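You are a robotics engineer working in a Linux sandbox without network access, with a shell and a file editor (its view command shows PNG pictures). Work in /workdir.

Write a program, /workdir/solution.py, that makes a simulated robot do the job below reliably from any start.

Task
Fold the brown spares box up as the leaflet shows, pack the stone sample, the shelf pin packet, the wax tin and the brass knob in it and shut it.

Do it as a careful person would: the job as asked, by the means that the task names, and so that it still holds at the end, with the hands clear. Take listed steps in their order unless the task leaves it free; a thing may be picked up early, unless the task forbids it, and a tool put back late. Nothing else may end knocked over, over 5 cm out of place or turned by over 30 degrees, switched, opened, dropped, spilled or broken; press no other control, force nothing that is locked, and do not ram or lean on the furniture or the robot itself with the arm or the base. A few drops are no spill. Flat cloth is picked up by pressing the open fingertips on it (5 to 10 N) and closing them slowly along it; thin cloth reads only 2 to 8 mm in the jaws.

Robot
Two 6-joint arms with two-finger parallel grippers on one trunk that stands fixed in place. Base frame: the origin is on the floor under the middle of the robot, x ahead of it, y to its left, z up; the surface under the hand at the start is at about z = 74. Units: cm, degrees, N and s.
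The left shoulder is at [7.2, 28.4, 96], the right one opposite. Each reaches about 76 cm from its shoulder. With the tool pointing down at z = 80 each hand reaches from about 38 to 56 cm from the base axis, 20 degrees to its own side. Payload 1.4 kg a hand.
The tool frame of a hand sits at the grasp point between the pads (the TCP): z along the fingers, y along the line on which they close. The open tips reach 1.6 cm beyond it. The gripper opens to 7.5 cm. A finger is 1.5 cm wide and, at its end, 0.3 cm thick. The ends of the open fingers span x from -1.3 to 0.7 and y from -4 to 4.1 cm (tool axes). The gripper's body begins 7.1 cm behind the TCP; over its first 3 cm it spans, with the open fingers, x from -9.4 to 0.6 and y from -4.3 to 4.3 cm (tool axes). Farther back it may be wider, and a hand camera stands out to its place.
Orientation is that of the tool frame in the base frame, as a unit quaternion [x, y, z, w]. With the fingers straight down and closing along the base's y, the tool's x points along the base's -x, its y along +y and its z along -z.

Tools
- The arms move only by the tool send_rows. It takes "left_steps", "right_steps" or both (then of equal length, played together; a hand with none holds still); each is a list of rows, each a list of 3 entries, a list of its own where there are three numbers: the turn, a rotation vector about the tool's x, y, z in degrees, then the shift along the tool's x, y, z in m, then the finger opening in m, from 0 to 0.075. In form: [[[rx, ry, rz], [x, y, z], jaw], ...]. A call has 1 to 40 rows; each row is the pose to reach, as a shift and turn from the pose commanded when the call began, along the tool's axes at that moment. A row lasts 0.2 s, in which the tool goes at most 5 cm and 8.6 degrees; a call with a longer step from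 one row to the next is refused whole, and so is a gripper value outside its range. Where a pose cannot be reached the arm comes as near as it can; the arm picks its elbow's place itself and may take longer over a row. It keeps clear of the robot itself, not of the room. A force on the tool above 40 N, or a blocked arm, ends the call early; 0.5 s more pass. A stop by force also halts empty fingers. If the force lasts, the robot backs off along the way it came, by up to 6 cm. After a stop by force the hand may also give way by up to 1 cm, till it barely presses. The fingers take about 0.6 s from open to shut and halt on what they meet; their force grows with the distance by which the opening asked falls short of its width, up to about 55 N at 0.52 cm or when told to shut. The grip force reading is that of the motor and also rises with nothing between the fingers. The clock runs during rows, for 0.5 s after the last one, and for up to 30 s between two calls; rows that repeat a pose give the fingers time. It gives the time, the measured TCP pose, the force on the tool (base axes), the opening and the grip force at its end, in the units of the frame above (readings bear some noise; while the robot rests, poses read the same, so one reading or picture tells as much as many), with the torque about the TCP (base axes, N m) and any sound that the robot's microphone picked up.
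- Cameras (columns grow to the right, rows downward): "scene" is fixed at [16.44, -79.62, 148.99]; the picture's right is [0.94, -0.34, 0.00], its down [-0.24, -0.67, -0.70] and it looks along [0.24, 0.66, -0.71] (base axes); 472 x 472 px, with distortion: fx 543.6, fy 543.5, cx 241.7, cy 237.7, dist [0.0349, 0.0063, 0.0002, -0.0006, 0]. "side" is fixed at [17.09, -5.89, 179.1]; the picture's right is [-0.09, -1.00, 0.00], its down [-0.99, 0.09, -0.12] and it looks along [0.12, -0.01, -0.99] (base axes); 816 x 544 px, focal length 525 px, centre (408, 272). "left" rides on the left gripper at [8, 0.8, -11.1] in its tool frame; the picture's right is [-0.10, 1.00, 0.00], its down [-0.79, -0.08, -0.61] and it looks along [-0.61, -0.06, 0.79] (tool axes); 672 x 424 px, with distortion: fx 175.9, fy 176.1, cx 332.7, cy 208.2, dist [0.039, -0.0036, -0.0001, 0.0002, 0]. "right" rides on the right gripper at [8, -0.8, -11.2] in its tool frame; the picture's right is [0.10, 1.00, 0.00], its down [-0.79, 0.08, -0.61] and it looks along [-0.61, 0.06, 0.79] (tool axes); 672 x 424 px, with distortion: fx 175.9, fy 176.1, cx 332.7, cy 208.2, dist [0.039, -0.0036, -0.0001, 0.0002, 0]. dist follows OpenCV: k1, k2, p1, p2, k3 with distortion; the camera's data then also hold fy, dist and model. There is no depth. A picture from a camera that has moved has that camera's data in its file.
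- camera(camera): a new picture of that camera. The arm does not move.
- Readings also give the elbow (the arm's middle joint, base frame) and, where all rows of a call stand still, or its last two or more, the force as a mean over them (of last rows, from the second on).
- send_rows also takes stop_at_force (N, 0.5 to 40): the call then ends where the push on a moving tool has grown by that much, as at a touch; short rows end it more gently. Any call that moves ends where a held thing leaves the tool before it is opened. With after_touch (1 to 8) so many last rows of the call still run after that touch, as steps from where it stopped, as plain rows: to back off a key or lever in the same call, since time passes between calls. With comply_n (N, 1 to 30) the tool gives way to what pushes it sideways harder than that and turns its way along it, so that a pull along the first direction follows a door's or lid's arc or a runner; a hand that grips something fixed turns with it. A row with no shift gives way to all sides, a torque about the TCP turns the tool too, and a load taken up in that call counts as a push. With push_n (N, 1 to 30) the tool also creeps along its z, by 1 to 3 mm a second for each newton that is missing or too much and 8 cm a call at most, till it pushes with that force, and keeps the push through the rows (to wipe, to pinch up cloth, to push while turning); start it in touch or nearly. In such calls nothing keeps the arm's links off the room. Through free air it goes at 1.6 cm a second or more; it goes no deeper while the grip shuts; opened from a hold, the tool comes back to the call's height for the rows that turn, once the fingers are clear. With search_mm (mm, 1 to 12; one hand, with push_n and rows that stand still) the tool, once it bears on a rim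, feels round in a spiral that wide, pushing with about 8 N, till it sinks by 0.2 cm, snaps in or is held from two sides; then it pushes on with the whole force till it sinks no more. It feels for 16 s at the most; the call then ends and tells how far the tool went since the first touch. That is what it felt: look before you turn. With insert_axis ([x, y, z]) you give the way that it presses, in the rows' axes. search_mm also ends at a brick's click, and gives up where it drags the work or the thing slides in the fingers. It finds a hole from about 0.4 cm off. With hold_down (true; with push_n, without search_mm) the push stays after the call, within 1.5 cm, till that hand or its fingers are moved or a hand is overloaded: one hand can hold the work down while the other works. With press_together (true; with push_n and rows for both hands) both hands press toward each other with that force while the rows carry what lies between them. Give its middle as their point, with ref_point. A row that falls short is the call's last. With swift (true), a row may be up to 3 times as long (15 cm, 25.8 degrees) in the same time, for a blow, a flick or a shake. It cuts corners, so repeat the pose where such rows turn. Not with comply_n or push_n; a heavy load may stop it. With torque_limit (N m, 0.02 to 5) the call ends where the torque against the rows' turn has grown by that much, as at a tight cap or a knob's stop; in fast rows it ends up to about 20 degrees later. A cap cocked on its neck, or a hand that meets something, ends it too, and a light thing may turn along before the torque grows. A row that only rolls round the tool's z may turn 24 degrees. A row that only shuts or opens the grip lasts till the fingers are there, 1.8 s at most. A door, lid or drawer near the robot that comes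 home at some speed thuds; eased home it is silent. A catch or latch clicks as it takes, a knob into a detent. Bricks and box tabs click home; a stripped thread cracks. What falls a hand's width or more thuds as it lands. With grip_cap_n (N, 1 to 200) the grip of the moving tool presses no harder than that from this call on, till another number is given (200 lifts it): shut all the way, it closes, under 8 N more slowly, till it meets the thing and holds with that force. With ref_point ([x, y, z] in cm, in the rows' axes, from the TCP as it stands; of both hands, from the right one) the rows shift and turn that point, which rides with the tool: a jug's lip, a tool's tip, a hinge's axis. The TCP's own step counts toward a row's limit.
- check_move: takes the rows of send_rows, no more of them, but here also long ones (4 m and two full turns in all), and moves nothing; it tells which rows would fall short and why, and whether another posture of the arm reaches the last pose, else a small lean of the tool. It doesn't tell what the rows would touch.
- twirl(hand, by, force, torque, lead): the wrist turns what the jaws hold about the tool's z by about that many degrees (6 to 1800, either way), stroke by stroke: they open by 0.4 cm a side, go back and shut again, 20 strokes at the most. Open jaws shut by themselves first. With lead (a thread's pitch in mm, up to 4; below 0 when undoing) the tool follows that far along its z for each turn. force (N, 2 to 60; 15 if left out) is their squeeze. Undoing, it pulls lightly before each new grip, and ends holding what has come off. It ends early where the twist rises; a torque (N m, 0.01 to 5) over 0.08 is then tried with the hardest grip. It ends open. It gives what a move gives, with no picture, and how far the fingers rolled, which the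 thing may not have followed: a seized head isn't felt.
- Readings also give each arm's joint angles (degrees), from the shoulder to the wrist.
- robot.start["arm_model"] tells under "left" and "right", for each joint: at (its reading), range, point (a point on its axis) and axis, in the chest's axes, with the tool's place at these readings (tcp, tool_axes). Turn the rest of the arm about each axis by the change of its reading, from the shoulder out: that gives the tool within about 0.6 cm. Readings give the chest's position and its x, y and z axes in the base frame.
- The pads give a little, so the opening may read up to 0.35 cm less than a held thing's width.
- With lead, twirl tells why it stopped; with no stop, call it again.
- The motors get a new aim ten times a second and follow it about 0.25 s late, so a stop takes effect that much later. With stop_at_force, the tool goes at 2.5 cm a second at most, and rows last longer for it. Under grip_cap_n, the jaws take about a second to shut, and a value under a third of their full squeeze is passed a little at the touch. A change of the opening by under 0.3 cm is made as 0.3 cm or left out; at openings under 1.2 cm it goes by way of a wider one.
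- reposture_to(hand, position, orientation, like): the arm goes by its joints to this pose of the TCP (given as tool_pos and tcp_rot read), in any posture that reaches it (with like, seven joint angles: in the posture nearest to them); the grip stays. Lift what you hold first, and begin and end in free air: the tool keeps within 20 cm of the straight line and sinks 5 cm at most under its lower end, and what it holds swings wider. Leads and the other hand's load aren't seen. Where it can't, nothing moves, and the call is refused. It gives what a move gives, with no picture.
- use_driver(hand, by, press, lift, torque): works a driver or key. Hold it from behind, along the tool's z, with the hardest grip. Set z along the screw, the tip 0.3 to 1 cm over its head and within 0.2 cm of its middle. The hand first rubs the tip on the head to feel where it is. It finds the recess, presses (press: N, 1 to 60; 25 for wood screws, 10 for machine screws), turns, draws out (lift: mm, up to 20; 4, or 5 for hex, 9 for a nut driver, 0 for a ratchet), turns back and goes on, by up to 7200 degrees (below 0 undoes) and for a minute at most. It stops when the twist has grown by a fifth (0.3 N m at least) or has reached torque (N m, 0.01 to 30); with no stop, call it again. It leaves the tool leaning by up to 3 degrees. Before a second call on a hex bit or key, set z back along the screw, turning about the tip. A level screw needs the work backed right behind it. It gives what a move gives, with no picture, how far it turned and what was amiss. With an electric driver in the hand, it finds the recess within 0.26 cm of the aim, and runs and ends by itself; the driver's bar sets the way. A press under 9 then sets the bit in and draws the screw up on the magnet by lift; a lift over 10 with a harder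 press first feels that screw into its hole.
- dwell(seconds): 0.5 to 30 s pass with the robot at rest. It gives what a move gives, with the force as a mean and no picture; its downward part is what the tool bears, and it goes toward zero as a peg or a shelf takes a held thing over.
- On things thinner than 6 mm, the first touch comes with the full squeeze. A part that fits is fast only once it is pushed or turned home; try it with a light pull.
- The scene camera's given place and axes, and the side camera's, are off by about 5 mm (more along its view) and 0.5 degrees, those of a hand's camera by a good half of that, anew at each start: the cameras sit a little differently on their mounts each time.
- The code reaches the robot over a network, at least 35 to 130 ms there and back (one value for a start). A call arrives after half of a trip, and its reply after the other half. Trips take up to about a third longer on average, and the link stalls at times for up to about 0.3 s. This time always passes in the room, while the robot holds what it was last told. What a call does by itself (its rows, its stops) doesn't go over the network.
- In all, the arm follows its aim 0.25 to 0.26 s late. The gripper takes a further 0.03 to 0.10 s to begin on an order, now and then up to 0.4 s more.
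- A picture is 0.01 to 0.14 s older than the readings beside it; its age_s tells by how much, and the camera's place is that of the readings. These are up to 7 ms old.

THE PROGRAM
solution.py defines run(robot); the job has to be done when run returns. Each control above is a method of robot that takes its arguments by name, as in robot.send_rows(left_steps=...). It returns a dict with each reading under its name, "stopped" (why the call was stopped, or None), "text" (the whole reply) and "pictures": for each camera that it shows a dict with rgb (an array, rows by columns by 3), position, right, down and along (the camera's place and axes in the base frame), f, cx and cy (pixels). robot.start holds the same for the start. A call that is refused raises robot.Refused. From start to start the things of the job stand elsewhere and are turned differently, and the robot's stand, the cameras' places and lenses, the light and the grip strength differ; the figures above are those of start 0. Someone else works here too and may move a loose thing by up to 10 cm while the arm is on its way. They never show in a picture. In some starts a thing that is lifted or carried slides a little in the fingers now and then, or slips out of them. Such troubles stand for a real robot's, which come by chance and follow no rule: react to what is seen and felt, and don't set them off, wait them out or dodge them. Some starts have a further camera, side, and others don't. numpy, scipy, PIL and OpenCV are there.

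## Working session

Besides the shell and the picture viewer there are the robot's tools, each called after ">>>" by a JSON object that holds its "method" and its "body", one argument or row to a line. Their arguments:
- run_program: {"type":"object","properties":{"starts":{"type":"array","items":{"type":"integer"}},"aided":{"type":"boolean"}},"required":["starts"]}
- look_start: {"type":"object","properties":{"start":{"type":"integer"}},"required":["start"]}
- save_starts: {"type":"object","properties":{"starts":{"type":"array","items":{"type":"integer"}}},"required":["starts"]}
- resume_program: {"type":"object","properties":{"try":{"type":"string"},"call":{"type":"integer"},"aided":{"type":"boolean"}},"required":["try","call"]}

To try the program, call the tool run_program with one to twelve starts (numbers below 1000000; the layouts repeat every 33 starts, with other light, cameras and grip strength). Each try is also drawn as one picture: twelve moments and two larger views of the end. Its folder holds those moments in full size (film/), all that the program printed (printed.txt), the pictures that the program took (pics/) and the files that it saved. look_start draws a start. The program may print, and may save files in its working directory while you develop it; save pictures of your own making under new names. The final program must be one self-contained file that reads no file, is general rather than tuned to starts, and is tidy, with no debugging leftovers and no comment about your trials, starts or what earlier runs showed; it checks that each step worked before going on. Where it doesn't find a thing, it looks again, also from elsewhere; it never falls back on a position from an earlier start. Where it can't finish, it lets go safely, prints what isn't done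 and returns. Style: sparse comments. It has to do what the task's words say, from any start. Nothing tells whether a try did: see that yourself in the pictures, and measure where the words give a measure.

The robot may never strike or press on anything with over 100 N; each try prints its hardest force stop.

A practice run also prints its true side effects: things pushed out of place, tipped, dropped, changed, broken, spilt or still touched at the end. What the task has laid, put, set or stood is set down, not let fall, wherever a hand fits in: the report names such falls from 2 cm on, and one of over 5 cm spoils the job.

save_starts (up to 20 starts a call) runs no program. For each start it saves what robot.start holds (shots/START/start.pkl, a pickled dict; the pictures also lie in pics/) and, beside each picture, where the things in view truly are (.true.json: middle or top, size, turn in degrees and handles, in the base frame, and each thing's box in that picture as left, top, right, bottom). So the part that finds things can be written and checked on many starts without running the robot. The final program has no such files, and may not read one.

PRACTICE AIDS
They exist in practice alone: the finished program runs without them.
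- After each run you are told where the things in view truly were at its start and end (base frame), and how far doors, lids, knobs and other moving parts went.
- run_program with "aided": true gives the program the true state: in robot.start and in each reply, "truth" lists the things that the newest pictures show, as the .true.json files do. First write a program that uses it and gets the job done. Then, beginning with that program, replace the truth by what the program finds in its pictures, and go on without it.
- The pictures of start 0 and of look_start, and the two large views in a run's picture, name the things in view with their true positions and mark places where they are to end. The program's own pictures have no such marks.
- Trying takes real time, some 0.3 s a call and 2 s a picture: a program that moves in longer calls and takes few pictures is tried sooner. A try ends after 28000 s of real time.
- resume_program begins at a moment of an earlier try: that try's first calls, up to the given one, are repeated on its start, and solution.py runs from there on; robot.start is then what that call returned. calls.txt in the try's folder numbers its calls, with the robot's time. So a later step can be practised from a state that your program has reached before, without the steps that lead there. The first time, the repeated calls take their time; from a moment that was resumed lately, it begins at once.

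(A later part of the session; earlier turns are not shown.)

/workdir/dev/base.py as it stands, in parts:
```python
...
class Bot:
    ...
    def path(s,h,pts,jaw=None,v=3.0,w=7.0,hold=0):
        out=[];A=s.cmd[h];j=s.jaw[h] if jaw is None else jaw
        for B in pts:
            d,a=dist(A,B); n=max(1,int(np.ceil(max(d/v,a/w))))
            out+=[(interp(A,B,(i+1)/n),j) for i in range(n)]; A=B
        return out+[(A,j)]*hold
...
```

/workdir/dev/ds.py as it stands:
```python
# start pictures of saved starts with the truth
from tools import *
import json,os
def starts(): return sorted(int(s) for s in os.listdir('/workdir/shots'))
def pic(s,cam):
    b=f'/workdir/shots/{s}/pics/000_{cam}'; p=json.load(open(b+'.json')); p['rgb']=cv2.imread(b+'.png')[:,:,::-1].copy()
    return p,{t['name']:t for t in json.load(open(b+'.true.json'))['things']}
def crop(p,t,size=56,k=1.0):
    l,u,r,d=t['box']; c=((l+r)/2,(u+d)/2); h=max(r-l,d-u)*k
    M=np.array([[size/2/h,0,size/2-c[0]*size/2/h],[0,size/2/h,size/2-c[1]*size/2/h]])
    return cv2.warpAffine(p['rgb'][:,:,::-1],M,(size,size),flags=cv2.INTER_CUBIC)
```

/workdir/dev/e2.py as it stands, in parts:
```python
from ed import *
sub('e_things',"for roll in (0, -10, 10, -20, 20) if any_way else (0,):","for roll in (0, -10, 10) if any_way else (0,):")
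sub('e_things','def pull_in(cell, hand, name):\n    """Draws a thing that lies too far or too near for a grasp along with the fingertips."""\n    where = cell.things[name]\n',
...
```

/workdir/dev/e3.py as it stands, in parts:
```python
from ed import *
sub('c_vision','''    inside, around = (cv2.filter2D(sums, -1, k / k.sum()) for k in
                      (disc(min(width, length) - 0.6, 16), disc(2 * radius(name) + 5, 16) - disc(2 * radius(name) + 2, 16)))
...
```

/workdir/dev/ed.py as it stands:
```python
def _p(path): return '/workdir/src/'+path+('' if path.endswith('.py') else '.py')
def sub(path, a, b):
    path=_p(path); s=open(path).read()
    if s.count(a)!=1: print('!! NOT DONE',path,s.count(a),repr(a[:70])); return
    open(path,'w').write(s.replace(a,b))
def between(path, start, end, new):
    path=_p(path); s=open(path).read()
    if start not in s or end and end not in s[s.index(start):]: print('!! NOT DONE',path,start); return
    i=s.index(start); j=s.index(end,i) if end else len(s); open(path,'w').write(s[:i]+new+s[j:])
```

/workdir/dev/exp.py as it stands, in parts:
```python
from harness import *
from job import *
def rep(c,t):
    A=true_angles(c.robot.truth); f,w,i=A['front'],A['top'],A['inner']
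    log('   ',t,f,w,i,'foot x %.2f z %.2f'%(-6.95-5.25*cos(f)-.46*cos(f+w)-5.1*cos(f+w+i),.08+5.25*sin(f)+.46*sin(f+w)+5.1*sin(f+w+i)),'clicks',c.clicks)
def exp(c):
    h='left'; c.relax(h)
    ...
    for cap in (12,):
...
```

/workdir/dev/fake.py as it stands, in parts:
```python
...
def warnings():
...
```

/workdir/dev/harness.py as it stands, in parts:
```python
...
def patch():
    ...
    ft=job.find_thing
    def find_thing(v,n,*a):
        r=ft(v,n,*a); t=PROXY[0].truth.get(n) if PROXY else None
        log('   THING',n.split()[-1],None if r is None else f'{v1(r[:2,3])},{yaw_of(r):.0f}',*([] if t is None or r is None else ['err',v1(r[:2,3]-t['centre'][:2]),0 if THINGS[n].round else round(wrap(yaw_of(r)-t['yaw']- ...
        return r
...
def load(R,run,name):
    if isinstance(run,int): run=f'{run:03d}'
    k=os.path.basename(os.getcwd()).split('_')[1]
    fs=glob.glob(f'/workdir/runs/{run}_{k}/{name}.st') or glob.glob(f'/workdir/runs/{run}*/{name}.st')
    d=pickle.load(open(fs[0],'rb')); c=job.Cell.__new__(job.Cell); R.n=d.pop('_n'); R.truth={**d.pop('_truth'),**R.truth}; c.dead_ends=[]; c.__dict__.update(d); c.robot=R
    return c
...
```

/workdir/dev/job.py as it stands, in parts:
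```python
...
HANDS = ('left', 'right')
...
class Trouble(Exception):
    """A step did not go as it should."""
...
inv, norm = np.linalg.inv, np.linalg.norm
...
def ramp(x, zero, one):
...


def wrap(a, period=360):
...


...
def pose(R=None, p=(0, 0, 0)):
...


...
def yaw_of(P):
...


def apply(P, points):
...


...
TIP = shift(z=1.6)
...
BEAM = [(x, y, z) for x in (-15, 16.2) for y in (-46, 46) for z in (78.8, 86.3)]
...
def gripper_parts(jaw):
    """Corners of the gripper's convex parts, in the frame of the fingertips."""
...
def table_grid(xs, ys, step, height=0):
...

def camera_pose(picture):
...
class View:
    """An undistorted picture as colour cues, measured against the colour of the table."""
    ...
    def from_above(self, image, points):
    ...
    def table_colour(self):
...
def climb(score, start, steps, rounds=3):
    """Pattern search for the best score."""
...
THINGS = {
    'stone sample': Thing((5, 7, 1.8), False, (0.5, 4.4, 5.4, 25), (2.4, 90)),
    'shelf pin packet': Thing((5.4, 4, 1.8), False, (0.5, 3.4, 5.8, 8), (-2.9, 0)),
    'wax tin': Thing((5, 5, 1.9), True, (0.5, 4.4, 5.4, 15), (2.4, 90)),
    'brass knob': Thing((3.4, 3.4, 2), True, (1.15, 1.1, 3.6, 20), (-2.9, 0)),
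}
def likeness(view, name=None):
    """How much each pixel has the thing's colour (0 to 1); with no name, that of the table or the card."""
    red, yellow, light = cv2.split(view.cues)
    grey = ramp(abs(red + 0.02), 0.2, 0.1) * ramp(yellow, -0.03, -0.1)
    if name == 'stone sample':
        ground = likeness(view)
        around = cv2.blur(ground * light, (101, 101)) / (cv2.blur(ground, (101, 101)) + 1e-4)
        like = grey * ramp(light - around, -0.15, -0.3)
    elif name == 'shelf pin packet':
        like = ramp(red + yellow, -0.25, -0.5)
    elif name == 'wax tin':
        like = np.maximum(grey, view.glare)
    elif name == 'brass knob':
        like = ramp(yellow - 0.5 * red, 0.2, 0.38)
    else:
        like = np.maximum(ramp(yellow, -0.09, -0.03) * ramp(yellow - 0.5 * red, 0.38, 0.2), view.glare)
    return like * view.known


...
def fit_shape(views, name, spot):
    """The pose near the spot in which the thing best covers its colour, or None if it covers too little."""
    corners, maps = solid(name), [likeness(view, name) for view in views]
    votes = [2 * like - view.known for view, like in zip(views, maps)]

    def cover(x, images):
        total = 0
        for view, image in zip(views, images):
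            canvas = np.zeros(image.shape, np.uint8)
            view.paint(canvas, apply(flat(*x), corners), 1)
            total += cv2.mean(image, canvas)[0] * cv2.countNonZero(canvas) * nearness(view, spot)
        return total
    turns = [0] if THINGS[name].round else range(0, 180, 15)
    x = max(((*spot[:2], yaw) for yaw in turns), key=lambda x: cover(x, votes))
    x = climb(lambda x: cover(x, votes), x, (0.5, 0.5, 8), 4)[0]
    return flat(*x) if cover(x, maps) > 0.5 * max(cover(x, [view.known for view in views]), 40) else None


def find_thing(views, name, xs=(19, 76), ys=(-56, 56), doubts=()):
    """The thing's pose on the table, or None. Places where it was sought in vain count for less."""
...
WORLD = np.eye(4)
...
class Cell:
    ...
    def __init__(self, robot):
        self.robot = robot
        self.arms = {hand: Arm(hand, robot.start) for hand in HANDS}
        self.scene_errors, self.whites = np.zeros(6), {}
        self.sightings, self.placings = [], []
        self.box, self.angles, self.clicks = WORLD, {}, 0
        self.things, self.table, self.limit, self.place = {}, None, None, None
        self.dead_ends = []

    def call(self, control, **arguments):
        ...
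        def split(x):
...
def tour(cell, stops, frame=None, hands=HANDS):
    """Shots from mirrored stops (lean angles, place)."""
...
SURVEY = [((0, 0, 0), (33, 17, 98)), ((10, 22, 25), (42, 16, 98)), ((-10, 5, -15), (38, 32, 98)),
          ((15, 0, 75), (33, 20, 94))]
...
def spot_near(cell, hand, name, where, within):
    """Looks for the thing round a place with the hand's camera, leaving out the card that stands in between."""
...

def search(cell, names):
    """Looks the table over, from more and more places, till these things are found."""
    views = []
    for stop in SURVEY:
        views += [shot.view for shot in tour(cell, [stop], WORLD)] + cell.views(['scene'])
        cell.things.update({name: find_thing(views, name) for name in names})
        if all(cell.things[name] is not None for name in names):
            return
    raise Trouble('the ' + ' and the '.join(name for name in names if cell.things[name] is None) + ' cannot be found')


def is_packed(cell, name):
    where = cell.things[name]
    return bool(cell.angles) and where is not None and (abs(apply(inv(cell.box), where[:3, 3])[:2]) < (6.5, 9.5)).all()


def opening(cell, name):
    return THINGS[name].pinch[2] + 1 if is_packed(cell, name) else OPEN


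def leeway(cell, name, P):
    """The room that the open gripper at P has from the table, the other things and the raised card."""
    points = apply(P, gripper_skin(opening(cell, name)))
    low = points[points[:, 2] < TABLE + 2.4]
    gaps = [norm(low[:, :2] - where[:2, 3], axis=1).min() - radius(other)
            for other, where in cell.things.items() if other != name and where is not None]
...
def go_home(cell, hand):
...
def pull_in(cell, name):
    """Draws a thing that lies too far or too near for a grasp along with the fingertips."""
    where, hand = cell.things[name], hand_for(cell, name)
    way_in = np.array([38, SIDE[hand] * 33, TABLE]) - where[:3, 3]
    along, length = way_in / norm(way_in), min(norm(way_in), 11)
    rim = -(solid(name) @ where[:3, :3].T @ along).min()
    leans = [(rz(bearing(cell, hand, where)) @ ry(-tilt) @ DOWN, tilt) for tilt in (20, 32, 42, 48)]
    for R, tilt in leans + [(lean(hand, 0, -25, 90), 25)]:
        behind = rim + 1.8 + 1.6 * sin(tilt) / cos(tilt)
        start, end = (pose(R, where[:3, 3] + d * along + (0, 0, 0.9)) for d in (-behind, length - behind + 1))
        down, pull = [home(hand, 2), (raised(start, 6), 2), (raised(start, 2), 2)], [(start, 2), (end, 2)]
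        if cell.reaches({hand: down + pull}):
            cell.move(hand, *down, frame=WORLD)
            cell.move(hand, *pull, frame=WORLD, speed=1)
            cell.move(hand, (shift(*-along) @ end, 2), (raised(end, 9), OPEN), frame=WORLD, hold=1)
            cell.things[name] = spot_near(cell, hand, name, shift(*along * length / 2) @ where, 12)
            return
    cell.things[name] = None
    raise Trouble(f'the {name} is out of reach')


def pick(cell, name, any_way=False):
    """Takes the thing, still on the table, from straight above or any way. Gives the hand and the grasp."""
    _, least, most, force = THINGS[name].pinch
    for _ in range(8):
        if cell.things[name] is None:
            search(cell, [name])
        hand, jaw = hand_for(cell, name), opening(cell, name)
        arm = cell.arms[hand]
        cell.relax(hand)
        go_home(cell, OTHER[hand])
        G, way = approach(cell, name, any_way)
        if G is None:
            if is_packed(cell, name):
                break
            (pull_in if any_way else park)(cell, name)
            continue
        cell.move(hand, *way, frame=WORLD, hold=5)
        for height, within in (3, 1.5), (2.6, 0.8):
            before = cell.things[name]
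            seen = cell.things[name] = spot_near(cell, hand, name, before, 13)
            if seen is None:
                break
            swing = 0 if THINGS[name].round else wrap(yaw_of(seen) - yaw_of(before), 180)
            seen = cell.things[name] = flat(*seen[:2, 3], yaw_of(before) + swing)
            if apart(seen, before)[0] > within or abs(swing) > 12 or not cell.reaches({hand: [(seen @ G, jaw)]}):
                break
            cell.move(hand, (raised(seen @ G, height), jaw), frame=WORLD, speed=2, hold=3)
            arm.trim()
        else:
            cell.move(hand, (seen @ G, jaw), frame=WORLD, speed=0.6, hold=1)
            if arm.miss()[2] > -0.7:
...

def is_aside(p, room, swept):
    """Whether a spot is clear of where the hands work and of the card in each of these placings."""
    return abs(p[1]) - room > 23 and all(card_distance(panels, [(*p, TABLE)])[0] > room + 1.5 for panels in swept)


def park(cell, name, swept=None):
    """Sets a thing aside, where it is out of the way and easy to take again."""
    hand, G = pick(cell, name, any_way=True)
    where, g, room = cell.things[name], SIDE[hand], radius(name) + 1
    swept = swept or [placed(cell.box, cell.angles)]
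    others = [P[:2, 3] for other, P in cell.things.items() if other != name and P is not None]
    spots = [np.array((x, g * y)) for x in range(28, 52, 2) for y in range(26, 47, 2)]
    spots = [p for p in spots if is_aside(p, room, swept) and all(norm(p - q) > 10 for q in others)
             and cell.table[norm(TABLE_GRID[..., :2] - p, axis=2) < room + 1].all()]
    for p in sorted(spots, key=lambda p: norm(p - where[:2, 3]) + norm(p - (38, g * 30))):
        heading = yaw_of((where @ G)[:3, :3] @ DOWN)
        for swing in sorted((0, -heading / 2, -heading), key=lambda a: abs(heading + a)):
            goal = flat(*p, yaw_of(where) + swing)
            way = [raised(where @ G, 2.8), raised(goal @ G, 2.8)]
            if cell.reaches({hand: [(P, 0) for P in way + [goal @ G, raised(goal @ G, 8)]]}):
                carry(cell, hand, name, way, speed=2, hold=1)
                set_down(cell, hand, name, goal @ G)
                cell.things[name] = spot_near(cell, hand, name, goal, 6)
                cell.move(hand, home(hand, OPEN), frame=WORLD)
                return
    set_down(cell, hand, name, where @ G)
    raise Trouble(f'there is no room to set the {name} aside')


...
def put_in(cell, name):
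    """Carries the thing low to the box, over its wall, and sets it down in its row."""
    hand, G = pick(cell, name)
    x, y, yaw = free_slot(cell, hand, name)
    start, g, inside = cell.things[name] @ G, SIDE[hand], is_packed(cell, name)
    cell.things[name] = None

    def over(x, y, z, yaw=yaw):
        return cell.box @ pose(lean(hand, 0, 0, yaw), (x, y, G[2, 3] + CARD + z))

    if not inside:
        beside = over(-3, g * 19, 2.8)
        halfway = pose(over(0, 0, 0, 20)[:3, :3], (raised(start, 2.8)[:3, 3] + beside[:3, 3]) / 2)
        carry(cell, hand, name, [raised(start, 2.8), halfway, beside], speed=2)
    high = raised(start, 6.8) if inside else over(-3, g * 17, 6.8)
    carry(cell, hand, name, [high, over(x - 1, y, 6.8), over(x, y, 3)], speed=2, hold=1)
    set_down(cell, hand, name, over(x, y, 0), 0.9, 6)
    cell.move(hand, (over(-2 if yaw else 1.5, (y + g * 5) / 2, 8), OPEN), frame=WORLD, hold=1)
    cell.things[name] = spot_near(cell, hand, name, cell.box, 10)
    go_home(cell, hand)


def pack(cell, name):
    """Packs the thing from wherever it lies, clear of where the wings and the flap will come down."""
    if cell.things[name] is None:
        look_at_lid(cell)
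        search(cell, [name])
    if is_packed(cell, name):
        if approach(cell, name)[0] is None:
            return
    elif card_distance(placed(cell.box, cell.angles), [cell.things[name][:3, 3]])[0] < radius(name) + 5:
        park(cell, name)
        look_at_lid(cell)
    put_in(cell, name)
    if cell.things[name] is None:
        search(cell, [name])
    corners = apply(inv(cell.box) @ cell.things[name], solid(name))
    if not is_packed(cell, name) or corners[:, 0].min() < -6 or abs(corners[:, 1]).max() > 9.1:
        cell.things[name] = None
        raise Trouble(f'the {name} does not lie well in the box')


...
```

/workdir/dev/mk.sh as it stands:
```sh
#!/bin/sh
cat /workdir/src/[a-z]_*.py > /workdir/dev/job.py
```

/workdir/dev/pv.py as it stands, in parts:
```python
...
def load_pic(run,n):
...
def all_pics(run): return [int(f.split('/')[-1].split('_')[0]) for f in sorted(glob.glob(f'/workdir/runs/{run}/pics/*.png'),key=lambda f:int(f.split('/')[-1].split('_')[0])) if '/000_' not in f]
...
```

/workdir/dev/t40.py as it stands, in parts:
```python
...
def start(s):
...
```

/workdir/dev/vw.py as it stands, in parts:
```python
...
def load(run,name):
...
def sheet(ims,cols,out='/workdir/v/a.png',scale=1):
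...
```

```bash
cd /workdir/dev; cat > e1.py <<'E'
from ed import *
sub('c_vision',"""        around = cv2.blur(ground * light, (101, 101)) / (cv2.blur(ground, (101, 101)) + 1e-4)
        like = grey * ramp(light - around, -0.15, -0.3)
""","""        darker = cv2.blur(ground * light, (101, 101)) / (cv2.blur(ground, (101, 101)) + 1e-4) - light
        like = np.maximum(grey * ramp(darker, 0, 0.15), 0.65 * ramp(darker, 0.7, 1) * ramp(abs(red), 0.14, 0.08))
""")
sub('c_vision',"""    turns = [0] if THINGS[name].round else range(0, 180, 15)
    x = max(((*spot[:2], yaw) for yaw in turns), key=lambda x: cover(x, votes))
    x = climb(lambda x: cover(x, votes), x, (0.5, 0.5, 8), 4)[0]
""","""    fits = [climb(lambda x: cover(x, votes), (*spot[:2], yaw), (0.8, 0.8, 12), 4)
            for yaw in ([0] if THINGS[name].round else range(0, 180, 45))]
    x = max(fits, key=lambda f: f[1])[0]
""")
E
PYTHONPATH=. python3 e1.py; ./mk.sh; time M=8 python3 bench.py near 1 stone,pin
```

```text
== gain 1.0
packet box n 129 none 0 off 1 sd [0.19 0.32 2.12] 071s59/p493:-0.4,-0.8,89
packet table n 211 none 0 off 1 sd [0.46 0.39 1.42] 063s59/p045:0.6,1.1,-90
sample box n 113 none 0 off 3 sd [0.36 0.47 2.63] 061s9/p409:2.8,0.4,71 063s61/p414:1.5,0.9,88 071s59/p487:1.4,1.0,89
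sample table n 187 none 0 off 2 sd [0.43 0.39 1.48] 061s0/p019:1.4,-0.6,87 062s0/p019:1.7,-0.5,-90
real	0m39.657s
user	1m6.456s
sys	0m9.070s
```

```bash
cd /workdir/dev; time M=6 python3 bench.py near 1.5,0.6 stone,pin; time M=6 python3 bench.py survey 1,1.5,0.6
```

```text
== gain 1.5
packet box n 129 none 0 off 1 sd [0.2  0.32 2.15] 071s59/p493:-0.4,-0.8,89
packet table n 211 none 4 off 1 sd [0.46 0.39 1.42] 063s55/p328:- 063s59/p045:0.6,1.1,-90 063s61/p303:- 063s61/p305:- 077s71/p023:-
sample box n 113 none 0 off 3 sd [0.36 0.48 2.93] 061s9/p409:2.8,0.4,71 063s61/p414:1.5,0.9,88 071s59/p487:1.4,0.9,88
sample table n 187 none 0 off 2 sd [0.43 0.39 1.73] 061s0/p019:1.5,-0.5,88 062s0/p019:1.7,-0.5,-90
== gain 0.6
packet box n 129 none 0 off 1 sd [0.19 0.32 2.14] 071s59/p493:-0.4,-0.8,89
packet table n 211 none 0 off 1 sd [0.46 0.39 1.43] 063s59/p045:0.6,1.1,-90
sample box n 113 none 0 off 2 sd [0.35 0.47 3.  ] 061s9/p409:2.6,0.3,69 071s59/p487:1.4,0.9,88
sample table n 187 none 0 off 2 sd [0.43 0.39 1.59] 061s0/p019:1.4,-0.6,87 062s0/p019:1.7,-0.5,-90
== gain 1.0
knob all n 33 none 0 off 0 sd [0.62 0.35 0.  ]
knob first n 33 none 0 off 0 sd [0.67 0.34 0.  ]
packet all n 33 none 0 off 0 sd [0.49 0.36 1.27]
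packet first n 33 none 0 off 0 sd [0.55 0.41 2.37]
sample all n 33 none 0 off 0 sd [0.48 0.34 2.27]
sample first n 33 none 0 off 1 sd [0.51 0.32 2.6 ] 062s20:0.5,0.1,-15
tin all n 33 none 0 off 0 sd [0.66 0.37 0.  ]
tin first n 33 none 0 off 0 sd [0.71 0.38 0.  ]
== gain 1.5
knob all n 33 none 0 off 0 sd [0.61 0.35 0.  ]
knob first n 33 none 0 off 0 sd [0.67 0.32 0.  ]
packet all n 33 none 0 off 0 sd [0.5  0.36 1.54]
packet first n 33 none 0 off 0 sd [0.55 0.41 3.21]
sample all n 33 none 7 off 1 sd [0.43 0.37 2.09] 061s4:- 062s21:- 063s55:- 063s61:-27.9,-67.8,16 063s62:- 077s68:-
sample first n 33 none 7 off 2 sd [0.45 0.33 3.03] 061s4:- 062s20:0.5,0.1,-15 062s21:- 063s55:- 063s61:-27.9,-67.5,17 063s62:-
tin all n 33 none 2 off 1 sd [0.63 0.38 0.  ] 062s14:- 077s69:- 077s76:28.0,21.4,0
tin first n 33 none 2 off 0 sd [0.69 0.39 0.  ] 062s14:- 077s69:-
== gain 0.6
knob all n 33 none 0 off 0 sd [0.62 0.34 0.  ]
knob first n 33 none 0 off 0 sd [0.7  0.34 0.  ]
packet all n 33 none 0 off 0 sd [0.49 0.36 1.3 ]
packet first n 33 none 0 off 0 sd [0.54 0.41 2.21]
sample all n 33 none 0 off 0 sd [0.48 0.33 2.31]
sample first n 33 none 0 off 1 sd [0.51 0.31 2.71] 062s20:0.5,0.1,-15
tin all n 33 none 0 off 0 sd [0.66 0.37 0.  ]
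tin first n 33 none 0 off 0 sd [0.71 0.38 0.  ]
real	1m32.940s
user	2m36.031s
sys	0m24.043s

real	2m3.442s
user	3m40.642s
sys	0m4.395s
```

```bash
cd /workdir/dev; cat > t43.py <<'E'
from ds import *
import warnings; warnings.simplefilter('ignore')
R={c:[] for c in ('scene','left','right')}
for s in starts():
    for cam in R:
        p,T=pic(s,cam); v=View(p,camera_pose(p),[BEAM]); R[cam].append((s,*v.white,np.exp(v.white[2])))
for c,r in R.items():
    r=np.array(r); print(c,*[np.percentile(r[:,i],[0,5,50,95,100]).round(2) for i in (1,2,4)], 'brightest',r[np.argsort(-r[:,4])[:4],0].astype(int))
W=[]
for run in sorted(glob.glob('/workdir/runs/07[69]_*')):
    from pv import load_pic,all_pics
    run=run.split('/')[-1]; out=[]
    for n in all_pics(run)[:3]:
        p=load_pic(run,n); v=View(p,camera_pose(p),[BEAM]); out.append(f"{p['cam'][0]}:{v.white[0]:.2f},{v.white[1]:.2f},{np.exp(v.white[2]):.0f}")
    print(run,*out)
E
python3 t43.py
```

```text
scene [-0.04 -0.01  0.04  0.09  0.12] [0.11 0.12 0.17 0.23 0.24] [120.06 128.7  159.72 190.27 207.03] brightest [1053 1025   21 1029]
left [-0.03 -0.01  0.04  0.09  0.18] [0.08 0.12 0.17 0.23 0.28] [ 93.14 134.02 166.52 200.9  208.27] brightest [  31   21 1021 1007]
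right [-0.03 -0.01  0.04  0.1   0.19] [0.11 0.12 0.17 0.23 0.3 ] [107.59 135.58 164.9  202.86 208.79] brightest [1025   25 1016 1047]
076_start66
076_start67
076_start68
076_start69
076_start70
076_start71
076_start72
076_start73
076_start74
076_start75
076_start76
076_start77
079_start78 s:0.09,0.21,141 l:0.05,0.18,175 r:0.10,0.22,166
079_start79 s:0.03,0.18,148 l:0.02,0.26,137 r:0.04,0.17,166
079_start80 s:0.05,0.17,143 l:0.11,0.22,168 r:0.03,0.15,169
079_start81 s:0.06,0.23,139 l:0.05,0.21,157 r:0.04,0.20,153
079_start82 s:0.06,0.21,137 l:0.07,0.22,177 r:0.09,0.22,166
079_start83 s:0.02,0.20,182 l:0.05,0.17,176 r:0.04,0.19,181
079_start84 s:0.01,0.16,164 l:0.03,0.17,157 r:-0.03,0.13,176
079_start85 s:0.03,0.21,161 l:0.05,0.24,189 r:0.00,0.06,252
079_start86 s:0.05,0.22,153 l:0.06,0.23,149 r:0.13,0.25,160
079_start87 s:0.07,0.22,134 l:0.04,0.21,146 r:0.07,0.20,168
079_start88 s:0.11,0.26,156 l:0.07,0.24,159 r:0.11,0.24,146
079_start89 s:0.22,0.30,188 l:0.05,0.19,193 r:0.08,0.21,192
```

```bash
cd /workdir/dev; python3 - <<'E'
from pv import *
ims=[]
for run,k in (('079_start89',0),('079_start89',1),('079_start85',2),('079_start85',4),('079_start85',6),('079_start85',8)):
    n=all_pics(run)[k]; p=load_pic(run,n); im=p['rgb'][:424,:,::-1].copy(); cv2.putText(im,f"{run[-2:]} {n} {p['cam']}",(3,20),0,.7,(0,255,255),2); ims.append(im)
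sheet(ims,3,scale=.62)
E
```

```text
(no output)
```

View /workdir/v/a.png

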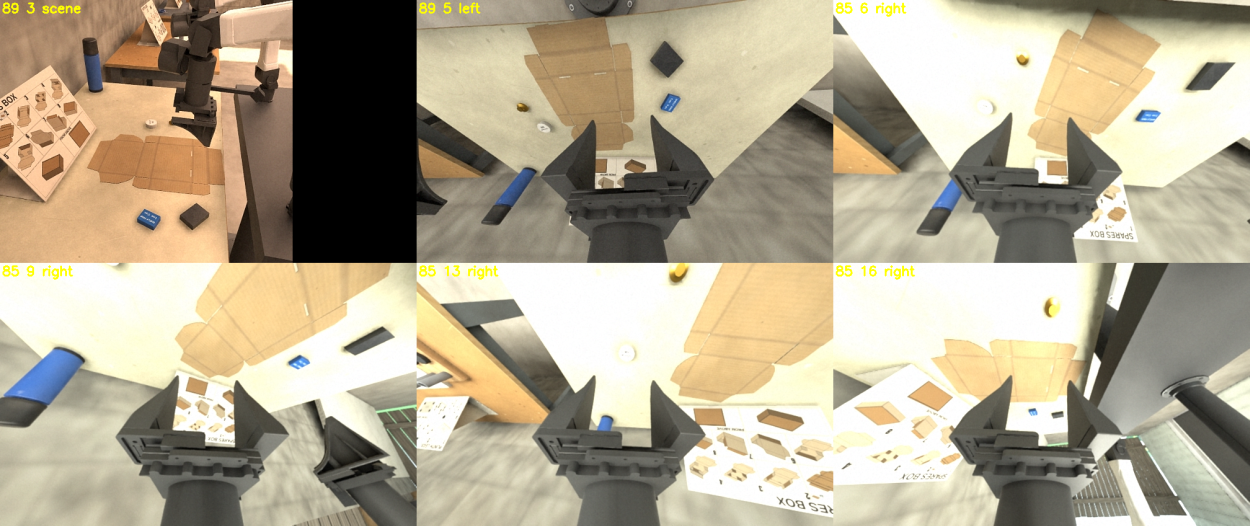

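```bash
cd /workdir/dev; cat > t43.py <<'E'
from ds import *
import warnings; warnings.simplefilter('ignore')
R=[]
grid=table_grid((28,62),(-50,50),1)
def stat(p):
    v=View(p,camera_pose(p),[BEAM]); k=v.from_above(v.known,grid)>.99
    return (v.from_above(v.glare,grid)[k]>.5).mean(), v.white
for s in starts():
    for cam in ('scene','left','right'):
        p,T=pic(s,cam); f,w=stat(p); R.append((f,s,cam,w.round(2)))
for r in sorted(R,key=lambda r:-r[0])[:14]: print(round(r[0],2),*r[1:])
from pv import load_pic
for c in ('right',):
    b='/workdir/runs/079_start85/pics/000_right'
    if os.path.exists(b+'.png'):
        p=json.load(open(b+'.json')); p['rgb']=cv2.imread(b+'.png')[:,:,::-1].copy(); print('85',stat(p))
E
python3 t43.py; ls /workdir/runs/079_start85/pics | head -3; ls /workdir/runs/079_start85
```

```text
0.17 31 left [0.05 0.12 5.34]
0.11 1045 right [0.01 0.19 5.29]
0.1 25 right [0.03 0.15 5.33]
0.1 31 right [0.05 0.14 5.29]
0.09 1021 left [0.02 0.14 5.33]
0.06 1003 left [-0.01  0.14  5.3 ]
0.04 1029 right [0.1  0.24 5.3 ]
0.03 11 right [-0.    0.17  5.27]
0.02 21 right [0.04 0.19 5.31]
0.02 1002 scene [0.04 0.18 5.12]
0.02 1029 scene [0.08 0.21 5.27]
0.02 1029 left [0.07 0.21 5.31]
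0.02 4 right [0.05 0.21 5.25]
0.01 1037 scene [0.06 0.18 5.19]
85 (np.float64(0.5902941176470589), array([0.  , 0.01, 5.55], dtype=float32))
000_left.json
000_left.png
000_right.json
calls.txt
film
film.png
pics
printed.txt
solution.py
```

>>> {"method": "save_starts", "body": {
  "starts": [85,89,78,200,201,202,203,204,205,206,207,208,209,210,211,212,213,214,215,216]
}}

```text
shots/85: start.pkl, pics/000_scene.true.json, pics/000_right.true.json, pics/000_left.true.json, pics/000_side.true.json
shots/89: start.pkl, pics/000_scene.true.json, pics/000_right.true.json, pics/000_left.true.json, pics/000_side.true.json
shots/78: start.pkl, pics/000_scene.true.json, pics/000_right.true.json, pics/000_left.true.json, pics/000_side.true.json
shots/200: start.pkl, pics/000_scene.true.json, pics/000_right.true.json, pics/000_left.true.json, pics/000_side.true.json
shots/201: start.pkl, pics/000_scene.true.json, pics/000_right.true.json, pics/000_left.true.json, pics/000_side.true.json
shots/202: start.pkl, pics/000_scene.true.json, pics/000_right.true.json, pics/000_left.true.json, pics/000_side.true.json
shots/203: start.pkl, pics/000_scene.true.json, pics/000_right.true.json, pics/000_left.true.json, pics/000_side.true.json
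shots/204: start.pkl, pics/000_scene.true.json, pics/000_right.true.json, pics/000_left.true.json, pics/000_side.true.json
shots/205: start.pkl, pics/000_scene.true.json, pics/000_right.true.json, pics/000_left.true.json, pics/000_side.true.json
shots/206: start.pkl, pics/000_scene.true.json, pics/000_right.true.json, pics/000_left.true.json, pics/000_side.true.json
shots/207: start.pkl, pics/000_scene.true.json, pics/000_right.true.json, pics/000_left.true.json, pics/000_side.true.json
shots/208: start.pkl, pics/000_scene.true.json, pics/000_right.true.json, pics/000_left.true.json, pics/000_side.true.json
shots/209: start.pkl, pics/000_scene.true.json, pics/000_right.true.json, pics/000_left.true.json, pics/000_side.true.json
shots/210: start.pkl, pics/000_scene.true.json, pics/000_right.true.json, pics/000_left.true.json, pics/000_side.true.json
shots/211: start.pkl, pics/000_scene.true.json, pics/000_right.true.json, pics/000_left.true.json, pics/000_side.true.json
shots/212: start.pkl, pics/000_scene.true.json, pics/000_right.true.json, pics/000_left.true.json, pics/000_side.true.json
shots/213: start.pkl, pics/000_scene.true.json, pics/000_right.true.json, pics/000_left.true.json, pics/000_side.true.json
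shots/214: start.pkl, pics/000_scene.true.json, pics/000_right.true.json, pics/000_left.true.json, pics/000_side.true.json
shots/215: start.pkl, pics/000_scene.true.json, pics/000_right.true.json, pics/000_left.true.json, pics/000_side.true.json
shots/216: start.pkl, pics/000_scene.true.json, pics/000_right.true.json, pics/000_left.true.json, pics/000_side.true.json
```

```bash
cd /workdir/dev; python3 t43.py | head -6; python3 - <<'E'
from ds import *
import warnings; warnings.simplefilter('ignore')
R=[]
for s in starts():
    for cam in ('scene','left','right'):
        p,T=pic(s,cam); v=View(p,camera_pose(p),[BEAM]); R.append((s,cam,*v.white.round(2)))
print(sorted(R,key=lambda r:-r[2])[:6]); print(sorted(R,key=lambda r:r[2])[:4]); print(sorted(R,key=lambda r:r[4])[:4])
E
for f in /workdir/shots/85/pics/000_right.json /workdir/shots/31/pics/000_left.json; do cat $f | tr -d ' \n' | cut -c1-600; echo; done
```

```text
0.59 85 right [0.   0.01 5.55]
0.17 31 left [0.05 0.12 5.34]
0.11 1045 right [0.01 0.19 5.29]
0.1 25 right [0.03 0.15 5.33]
0.1 31 right [0.05 0.14 5.29]
0.09 1021 left [0.02 0.14 5.33]
[(89, 'scene', np.float32(0.22), np.float32(0.3), np.float32(5.23)), (1030, 'right', np.float32(0.19), np.float32(0.3), np.float32(4.86)), (1041, 'left', np.float32(0.18), np.float32(0.26), np.float32(4.53)), (14, 'right', np.float32(0.15), np.float32(0.27), np.float32(5.07)), (1011, 'left', np.float32(0.13), np.float32(0.22), np.float32(5.03)), (1041, 'right', np.float32(0.13), np.float32(0.22), np.float32(5.08))]
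[(208, 'scene', np.float32(-0.04), np.float32(0.12), np.float32(5.17)), (1054, 'scene', np.float32(-0.04), np.float32(0.16), np.float32(5.01)), (1027, 'left', np.float32(-0.03), np.float32(0.16), np.float32(5.1)), (1048, 'right', np.float32(-0.03), np.float32(0.11), np.float32(5.06))]
[(1041, 'left', np.float32(0.18), np.float32(0.26), np.float32(4.53)), (1056, 'right', np.float32(0.04), np.float32(0.15), np.float32(4.68)), (0, 'scene', np.float32(-0.01), np.float32(0.18), np.float32(4.79)), (1056, 'left', np.float32(0.02), np.float32(0.15), np.float32(4.81))]
{"position":[21.07,-17.13,109.92],"right":[-0.1074,0.9942,0.0082],"down":[0.785,0.0797,0.6145],"along":[0.6102,0.0724,-0.7889],"f":175.9,"cx":332.7,"cy":208.2,"fy":176.1,"dist":[0.039,-0.0036,-0.0001,0.0002,0],"model":"radial","age_s":0.03}

{"position":[18.43,7.95,109.66],"right":[0.1082,0.9941,-0.0062],"down":[0.7832,-0.0815,0.6164],"along":[0.6123,-0.0716,-0.7874],"f":175.9,"cx":332.7,"cy":208.2,"fy":176.1,"dist":[0.039,-0.0036,-0.0001,0.0002,0],"model":"radial","age_s":0.039}
```

```bash
cd /workdir/dev; cat > e1.py <<'E'
from ed import *
between('c_vision',"    def table_colour(self):","\n\n# ------",'''    def table_colour(self):
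        """The cues of the bare table; the usual ones where too little of it is seen without glare."""
        grid = table_grid((28, 62), (-50, 50), 1)
        cues = self.from_above(self.cues, grid)[self.from_above(self.known, grid) > 0.99]
        if len(cues) > 100:
            cues = cues[cues[:, 2] >= np.percentile(cues[:, 2], 40)]
            cues = cues[(cues[:, 0] < np.percentile(cues[:, 0], 20) + 0.07) & (cues[:, 2] < 5.4)]
        return np.median(cues, 0) if len(cues) > 100 else np.float32([0.04, 0.17, 5.1])
''')
E
PYTHONPATH=. python3 e1.py; ./mk.sh; time M=6 python3 bench.py survey 1.5,1.25
```

```text
== gain 1.5
knob all n 33 none 0 off 0 sd [0.61 0.34 0.  ]
knob first n 33 none 0 off 0 sd [0.67 0.35 0.  ]
packet all n 33 none 0 off 0 sd [0.51 0.35 1.13]
packet first n 33 none 0 off 0 sd [0.55 0.41 2.77]
sample all n 33 none 0 off 0 sd [0.52 0.35 2.3 ]
sample first n 33 none 0 off 1 sd [0.54 0.33 3.09] 062s20:0.5,0.1,-15
tin all n 33 none 2 off 1 sd [0.65 0.38 0.  ] 062s14:- 077s69:- 077s76:28.0,21.4,0
tin first n 33 none 2 off 0 sd [0.69 0.39 0.  ] 062s14:- 077s69:-
== gain 1.25
knob all n 33 none 0 off 0 sd [0.62 0.34 0.  ]
knob first n 33 none 0 off 0 sd [0.68 0.35 0.  ]
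packet all n 33 none 0 off 0 sd [0.51 0.36 1.32]
packet first n 33 none 0 off 0 sd [0.54 0.41 2.47]
sample all n 33 none 0 off 0 sd [0.5  0.33 2.37]
sample first n 33 none 0 off 0 sd [0.53 0.32 3.57]
tin all n 33 none 0 off 0 sd [0.64 0.37 0.  ]
tin first n 33 none 0 off 0 sd [0.72 0.38 0.  ]
real	1m28.812s
user	2m38.497s
sys	0m2.357s
```

```bash
cd /workdir/dev; cat > t44.py <<'E'
from pv import *
import warnings; warnings.simplefilter('ignore')
def mount(hand):
    p=json.load(open(f'/workdir/start0/pics/000_{hand}.json')); S=pickle.load(open('/workdir/shots/0/start.pkl','rb'))
    return inv(pose(Rotation.from_quat(S[hand+'_tcp_rot']).as_matrix(),S[hand+'_tool_pos']))@camera_pose(p)
M={h:mount(h) for h in HANDS}
def rview(run,n,whites):
    p=load_pic(run,n); C=camera_pose(p); hid=[BEAM]
    if p['cam'] in M: hid+=[apply(C@inv(M[p['cam']])@TIP,x) for x in gripper_parts(7.5)]
    v=View(p,C,hid,whites.get(p['cam'])); whites[p['cam']]=v.white; v.p=p; return v
def s(r): return None if r is None else f'{r[0,3]:.1f},{r[1,3]:.1f},{wrap(yaw_of(r),180):.0f}'
if __name__=='__main__':
    for st in range(78,90):
        run=f'079_start{st}'; W={}; vs=[rview(run,n,W) for n in all_pics(run)[:10]]
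        print(st,*[f'{n.split()[-1]} {s(find_thing(vs,n))}' for n in THINGS],'W',*[w[:2].round(2) for w in W.values()])
        for st2,ns,xy in ((85,(420,424),(43,-35)),(86,(409,413,414),(40,0)),(87,(462,466,467),(40,0))):
            if st==st2:
                for n in ns:
                    v=rview(run,n,W); print('   ',n,v.p['cam'],s(find_thing([v],'wax tin',(xy[0]-13,xy[0]+13),(xy[1]-13,xy[1]+13))))
E
python3 t44.py; cd /workdir; grep -h -A0 "" runs/079_start78/printed.txt | head; ls runs/079_start85/film | head -3
```

```text
78 sample 33.9,38.7,-42 packet 56.5,29.3,-57 tin 39.8,-29.8,0 knob 41.3,-23.0,24 W [0.09 0.21] [0.05 0.18] [0.1  0.22]
79 sample 37.4,39.3,-66 packet 33.6,29.3,-45 tin 28.8,-17.0,0 knob 40.5,-18.3,24 W [0.03 0.18] [0.02 0.26] [0.04 0.16]
80 sample 23.9,39.8,-39 packet 52.0,43.9,-54 tin 55.8,-13.8,0 knob None W [0.05 0.17] [0.11 0.22] [0.03 0.15]
81 sample 37.1,23.3,84 packet 48.0,18.0,-68 tin 26.8,-24.2,0 knob 40.2,-27.6,27 W [0.06 0.23] [0.05 0.21] [0.04 0.2 ]
82 sample 50.2,41.1,-81 packet 50.4,21.4,34 tin 33.0,-21.5,0 knob 46.9,-29.3,-3 W [0.06 0.21] [0.07 0.22] [0.09 0.22]
83 sample 34.1,17.0,-84 packet 54.1,23.3,-20 tin 37.8,-40.5,0 knob None W [0.02 0.2 ] [0.05 0.17] [0.04 0.18]
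84 sample 21.0,34.9,86 packet 27.0,26.0,-84 tin 53.0,-24.5,0 knob 21.9,-29.0,9 W [0.01 0.16] [0.03 0.17] [-0.03  0.13]
85 sample 29.3,30.5,3 packet 43.1,22.7,0 tin 43.0,-34.8,0 knob 28.3,-22.2,22 W [0.03 0.21] [0.05 0.24] [0.04 0.17]
    420 right 43.2,-35.8,0
    424 right 43.8,-35.0,0
86 sample 51.9,28.7,78 packet 28.4,32.8,-9 tin 51.0,-23.0,0 knob 43.9,-22.5,12 W [0.05 0.22] [0.06 0.23] [0.13 0.25]
    409 right 39.8,-5.0,0
    413 right 40.8,-4.5,0
    414 scene 41.0,-4.2,0
87 sample 17.6,38.9,86 packet 49.4,28.5,75 tin 19.0,34.0,0 knob 60.2,-31.3,-42 W [0.07 0.22] [0.04 0.21] [0.07 0.2 ]
    462 right 41.0,-4.2,0
    466 right 42.2,-3.5,0
    467 scene 38.2,-3.2,0
88 sample 50.0,36.6,-81 packet 53.7,22.6,-18 tin 58.8,-23.8,0 knob 40.4,-13.3,-8 W [0.11 0.26] [0.07 0.24] [0.11 0.24]
89 sample 29.3,28.7,48 packet 41.9,31.7,72 tin 54.2,-18.5,0 knob 44.4,-22.1,-6 W [0.22 0.3 ] [0.05 0.19] [0.08 0.21]
clear the table round it: the stone sample cannot be found
clear the table round it: the stone sample cannot be found
clear the table round it: the stone sample cannot be found
clear the table round it: the stone sample cannot be found
clear the table round it: the stone sample cannot be found
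clear the table round it: the stone sample cannot be found
clear the table round it: the stone sample cannot be found
clear the table round it: the stone sample cannot be found
Not done: clear the table round it; lay it out; measure it; fold the right side up; fold the left side up; fold the back ears in; fold the left ears in; fold the right ears in; crease the front wall; crease the inner wall; put the front wall up and latch the inner wall; crease the back wall; put the back wall up; fold the left wing; fold the right wing; fold the flap; pack the stone sample; pack the shelf pin packet; pack the wax tin; pack the brass knob; shut the lid.
00_0s.png
01_1001s.png
02_1203s.png
```

```bash
cd /workdir/dev; cat > e1.py <<'E'
from ed import *
sub('d_cell',"        self.dead_ends = []\n","        self.dead_ends, self.doubts = [], {name: [] for name in THINGS}\n")
between('e_things',"def search(cell, names):","def is_packed(",'''def search(cell, names):
    """Looks the table over, from more and more places, till these things are found; at last one view will do."""
    def finds(views):
        for name in names:
            if cell.things[name] is None:
                cell.things[name] = find_thing(views, name, doubts=cell.doubts[name])
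        return all(cell.things[name] is not None for name in names)

    views = []
    for stop in SURVEY:
        views += [shot.view for shot in tour(cell, [stop], WORLD)] + cell.views(['scene'])
        if finds(views):
            return
    if not any(finds([view]) for view in views):
        raise Trouble('the ' + ' and the '.join(n for n in names if cell.things[n] is None) + ' cannot be found')


def forget(cell, name):
    """Gives up the place where the thing seemed to be."""
    if cell.things[name] is not None:
        cell.doubts[name].append(cell.things[name])
    cell.things[name] = None


''')
sub('e_things',"""    cell.things[name] = None
    raise Trouble(f'the {name} is out of reach')""","""    forget(cell, name)
    raise Trouble(f'the {name} is out of reach')""")
sub('e_things',"""    cell.things[name] = None
    raise Trouble(f'the {name} could not be taken')""","""    forget(cell, name)
    raise Trouble(f'the {name} could not be taken')""")
sub('e_things',"""            seen = cell.things[name] = spot_near(cell, hand, name, before, 13)
            if seen is None:
                break
""","""            seen = spot_near(cell, hand, name, before, 13)
            if seen is None:
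                forget(cell, name)
                break
""")
sub('h_lid',"""    cell.things[name] = spot_near(cell, hand, name, cell.box, 10)
    go_home(cell, hand)
""","""    put = over(x, y, 0) @ inv(G)
    seen = spot_near(cell, hand, name, put, 4)
    cell.things[name] = put if seen is None else seen
    go_home(cell, hand)
""")
sub('h_lid',"""    if cell.things[name] is None:
        search(cell, [name])
    corners = apply""","""    corners = apply""")
E
PYTHONPATH=. python3 e1.py; ./mk.sh
sed -i 's/def find_thing(v,n,\*a):/def find_thing(v,n,*a,**k):/; s/r=ft(v,n,\*a);/r=ft(v,n,*a,**k);/; s/c.dead_ends=\[\]; c.__dict__/c.dead_ends=[]; c.doubts={n:[] for n in THINGS}; c.__dict__/' harness.py
cd /workdir; cat runs/079_start87/printed.txt | cut -c1-200| head -20; cat runs/079_start89/printed.txt | cut -c1-200; head -5 runs/079_start87/calls.txt | cut -c1-200; grep -n -i "stop" runs/079_start87/calls.txt | cut -c1-200 | head
```

```text
a move was stopped: stopped in row 2 (left hand): the force on the tool passed its limit at 49 N (the readings are from after the stop); the commanded pose is now the measured one
pack the shelf pin packet: the shelf pin packet does not lie well in the box
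pack the wax tin: the wax tin does not lie well in the box
pack the wax tin: the wax tin is out of reach
pack the wax tin: the wax tin is out of reach
pack the wax tin: a move was stopped: out of reach
pack the wax tin: a move was stopped: out of reach
pack the wax tin: a move was stopped: out of reach
pack the wax tin: a move was stopped: out of reach
pack the wax tin: a move was stopped: out of reach
pack the wax tin: a move was stopped: out of reach
pack the wax tin: a move was stopped: out of reach
Not done: pack the wax tin; pack the brass knob; shut the lid.
the left hand cannot reach [31.6  0.1 80.1]
crease the inner wall: the box is not seen well enough
Not done: crease the inner wall; put the front wall up and latch the inner wall; crease the back wall; put the back wall up; fold the left wing; fold the right wing; fold the flap; pack the stone samp
1 1.0 s reposture_to
2 2.4 s reposture_to
3 2.5 s camera
4 3.7 s send_rows
5 3.8 s camera
```

```bash
cd /workdir/dev; cat > e1.py <<'E'
from ed import *
sub('h_lid',"""    put = over(x, y, 0) @ inv(G)
    seen = spot_near(cell, hand, name, put, 4)
    cell.things[name] = put if seen is None else seen
""","""    confirm(cell, hand, name, over(x, y, 0) @ inv(G))
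""")
sub('e_things',"""                cell.things[name] = spot_near(cell, hand, name, goal, 6)
""","""                confirm(cell, hand, name, goal)
""")
sub('e_things',"""def is_aside(""",'''def confirm(cell, hand, name, put):
    """Looks how a thing lies that was just set down; if it does not show, it lies as it was put."""
    seen = spot_near(cell, hand, name, put, 4)
    cell.things[name] = put if seen is None else seen


def is_aside(''')
E
PYTHONPATH=. python3 e1.py; ./mk.sh; cd /workdir; for s in 87 89; do echo == $s; grep -n "reposture" runs/079_start$s/calls.txt | head -8 | tr '\n' ';'; echo; python3 - <<E
import re
L=[l.split() for l in open('/workdir/runs/079_start$s/calls.txt')]
o=''
for l in L[:330]:
    k={'send_rows':'r','camera':'c','dwell':'W','reposture_to':'J'}.get(l[3],'?'); o+=(f' [{l[0]}]' if k in 'WJ' else '')+k
print(o)
E
done
```

```text
== 87
1:1 1.0 s reposture_to;2:2 2.4 s reposture_to;208:208 433.3 s reposture_to;210:210 437.9 s reposture_to;379:379 750.5 s reposture_to;381:381 754.4 s reposture_to;430:430 824.4 s reposture_to;432:432 828.1 s reposture_to;
 [1]J [2]Jcrccrccrccrcccrrcrcrrrrrrrcrrrrrrrrrrrrrrcccrccrccrccrccrccrccrcrrrrrrr [74]Wrrrccrcccrrrrrrrrr [93]Wrrrccrcccrrrrr [108]Wrrrrrr [115]Wrrrrrrrrccrcccrrrrr [135]Wrrrrrr [142]Wrrrrrrrrccrcccrrr [160]Wrrrrccrcccrrrrrrrrr [180]Wrrrrrrccrcccrrrrrrrrrrrrrrr [208]Jr [210]Jcccrccrcccrrrrrrrccrcccrrrrrrrrrrrrrrrrrrrrrrrrccrcccrrrrr [269]Wrrrrrccrcccrrrrrrcrccrrrrrrrr [299]Wrrcrccrrrrrrrr [314]Wrrcrccrrrrr [326]Wrrrr
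== 89
1:1 0.9 s reposture_to;2:2 2.3 s reposture_to;208:208 424.5 s reposture_to;209:209 426.1 s reposture_to;236:236 490.3 s reposture_to;238:238 493.9 s reposture_to;
 [1]J [2]Jcrccrccrccrcccrrcrcrrrrrrrcrrcrcrrrrrrrcrrcrcrrrrrrrcrrccrccrccrccrccrccrcrrrrrrrr [85]Wrrrccrcccrrrrrrrrrr [105]Wrrrccrcccrrrrrrrccrcccrrrrr [133]Wrrrrrr [140]Wrrrrrrrrccrcccrrrrr [160]Wrrrrrr [167]Wrrrrrrrrccrcccrrr [185]Wrrrrccrcccrrrrrrrrr [205]Wrr [208]J [209]Jcccrccrcccrccrccrccrcccrrr [236]Jr [238]J
```

```bash
cd /workdir; cat S.sh; cat L.sh; cat B.sh; ./S.sh "last='roll'"; cat solution.py
```

```text
#!/bin/sh
# S.sh 'args': stub solution calling the harness
/workdir/dev/mk.sh
cat > /workdir/solution.py <<X
import sys
sys.path.insert(0,'/workdir/dev')
import harness
$2
def run(robot): harness.run(robot,$1)
X
#!/bin/sh
# L.sh run [pattern]: logs of a run
for d in /workdir/runs/$1*; do echo "== $(basename $d)"; grep -v "stops so far\|hardest press" $d/log.txt | grep -E "${2:-.}" | cut -c1-${3:-200}; done
#!/bin/sh
# B.sh run: brief summary
for d in /workdir/runs/$1*; do echo "== $(basename $d)"; grep -v "stops so far\|hardest press" $d/log.txt | awk '/^STATE/{printf "%s:%s ", $2, $4; s=1; next} /TROUBLE|>>|<-|^END/{ if ($0 ~ /click/) {printf "(click) "; next}; if (s) print ""; s=0; print substr($0,1,150)}'; done
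import sys
sys.path.insert(0,'/workdir/dev')
import harness

def run(robot): harness.run(robot,last='roll')
```

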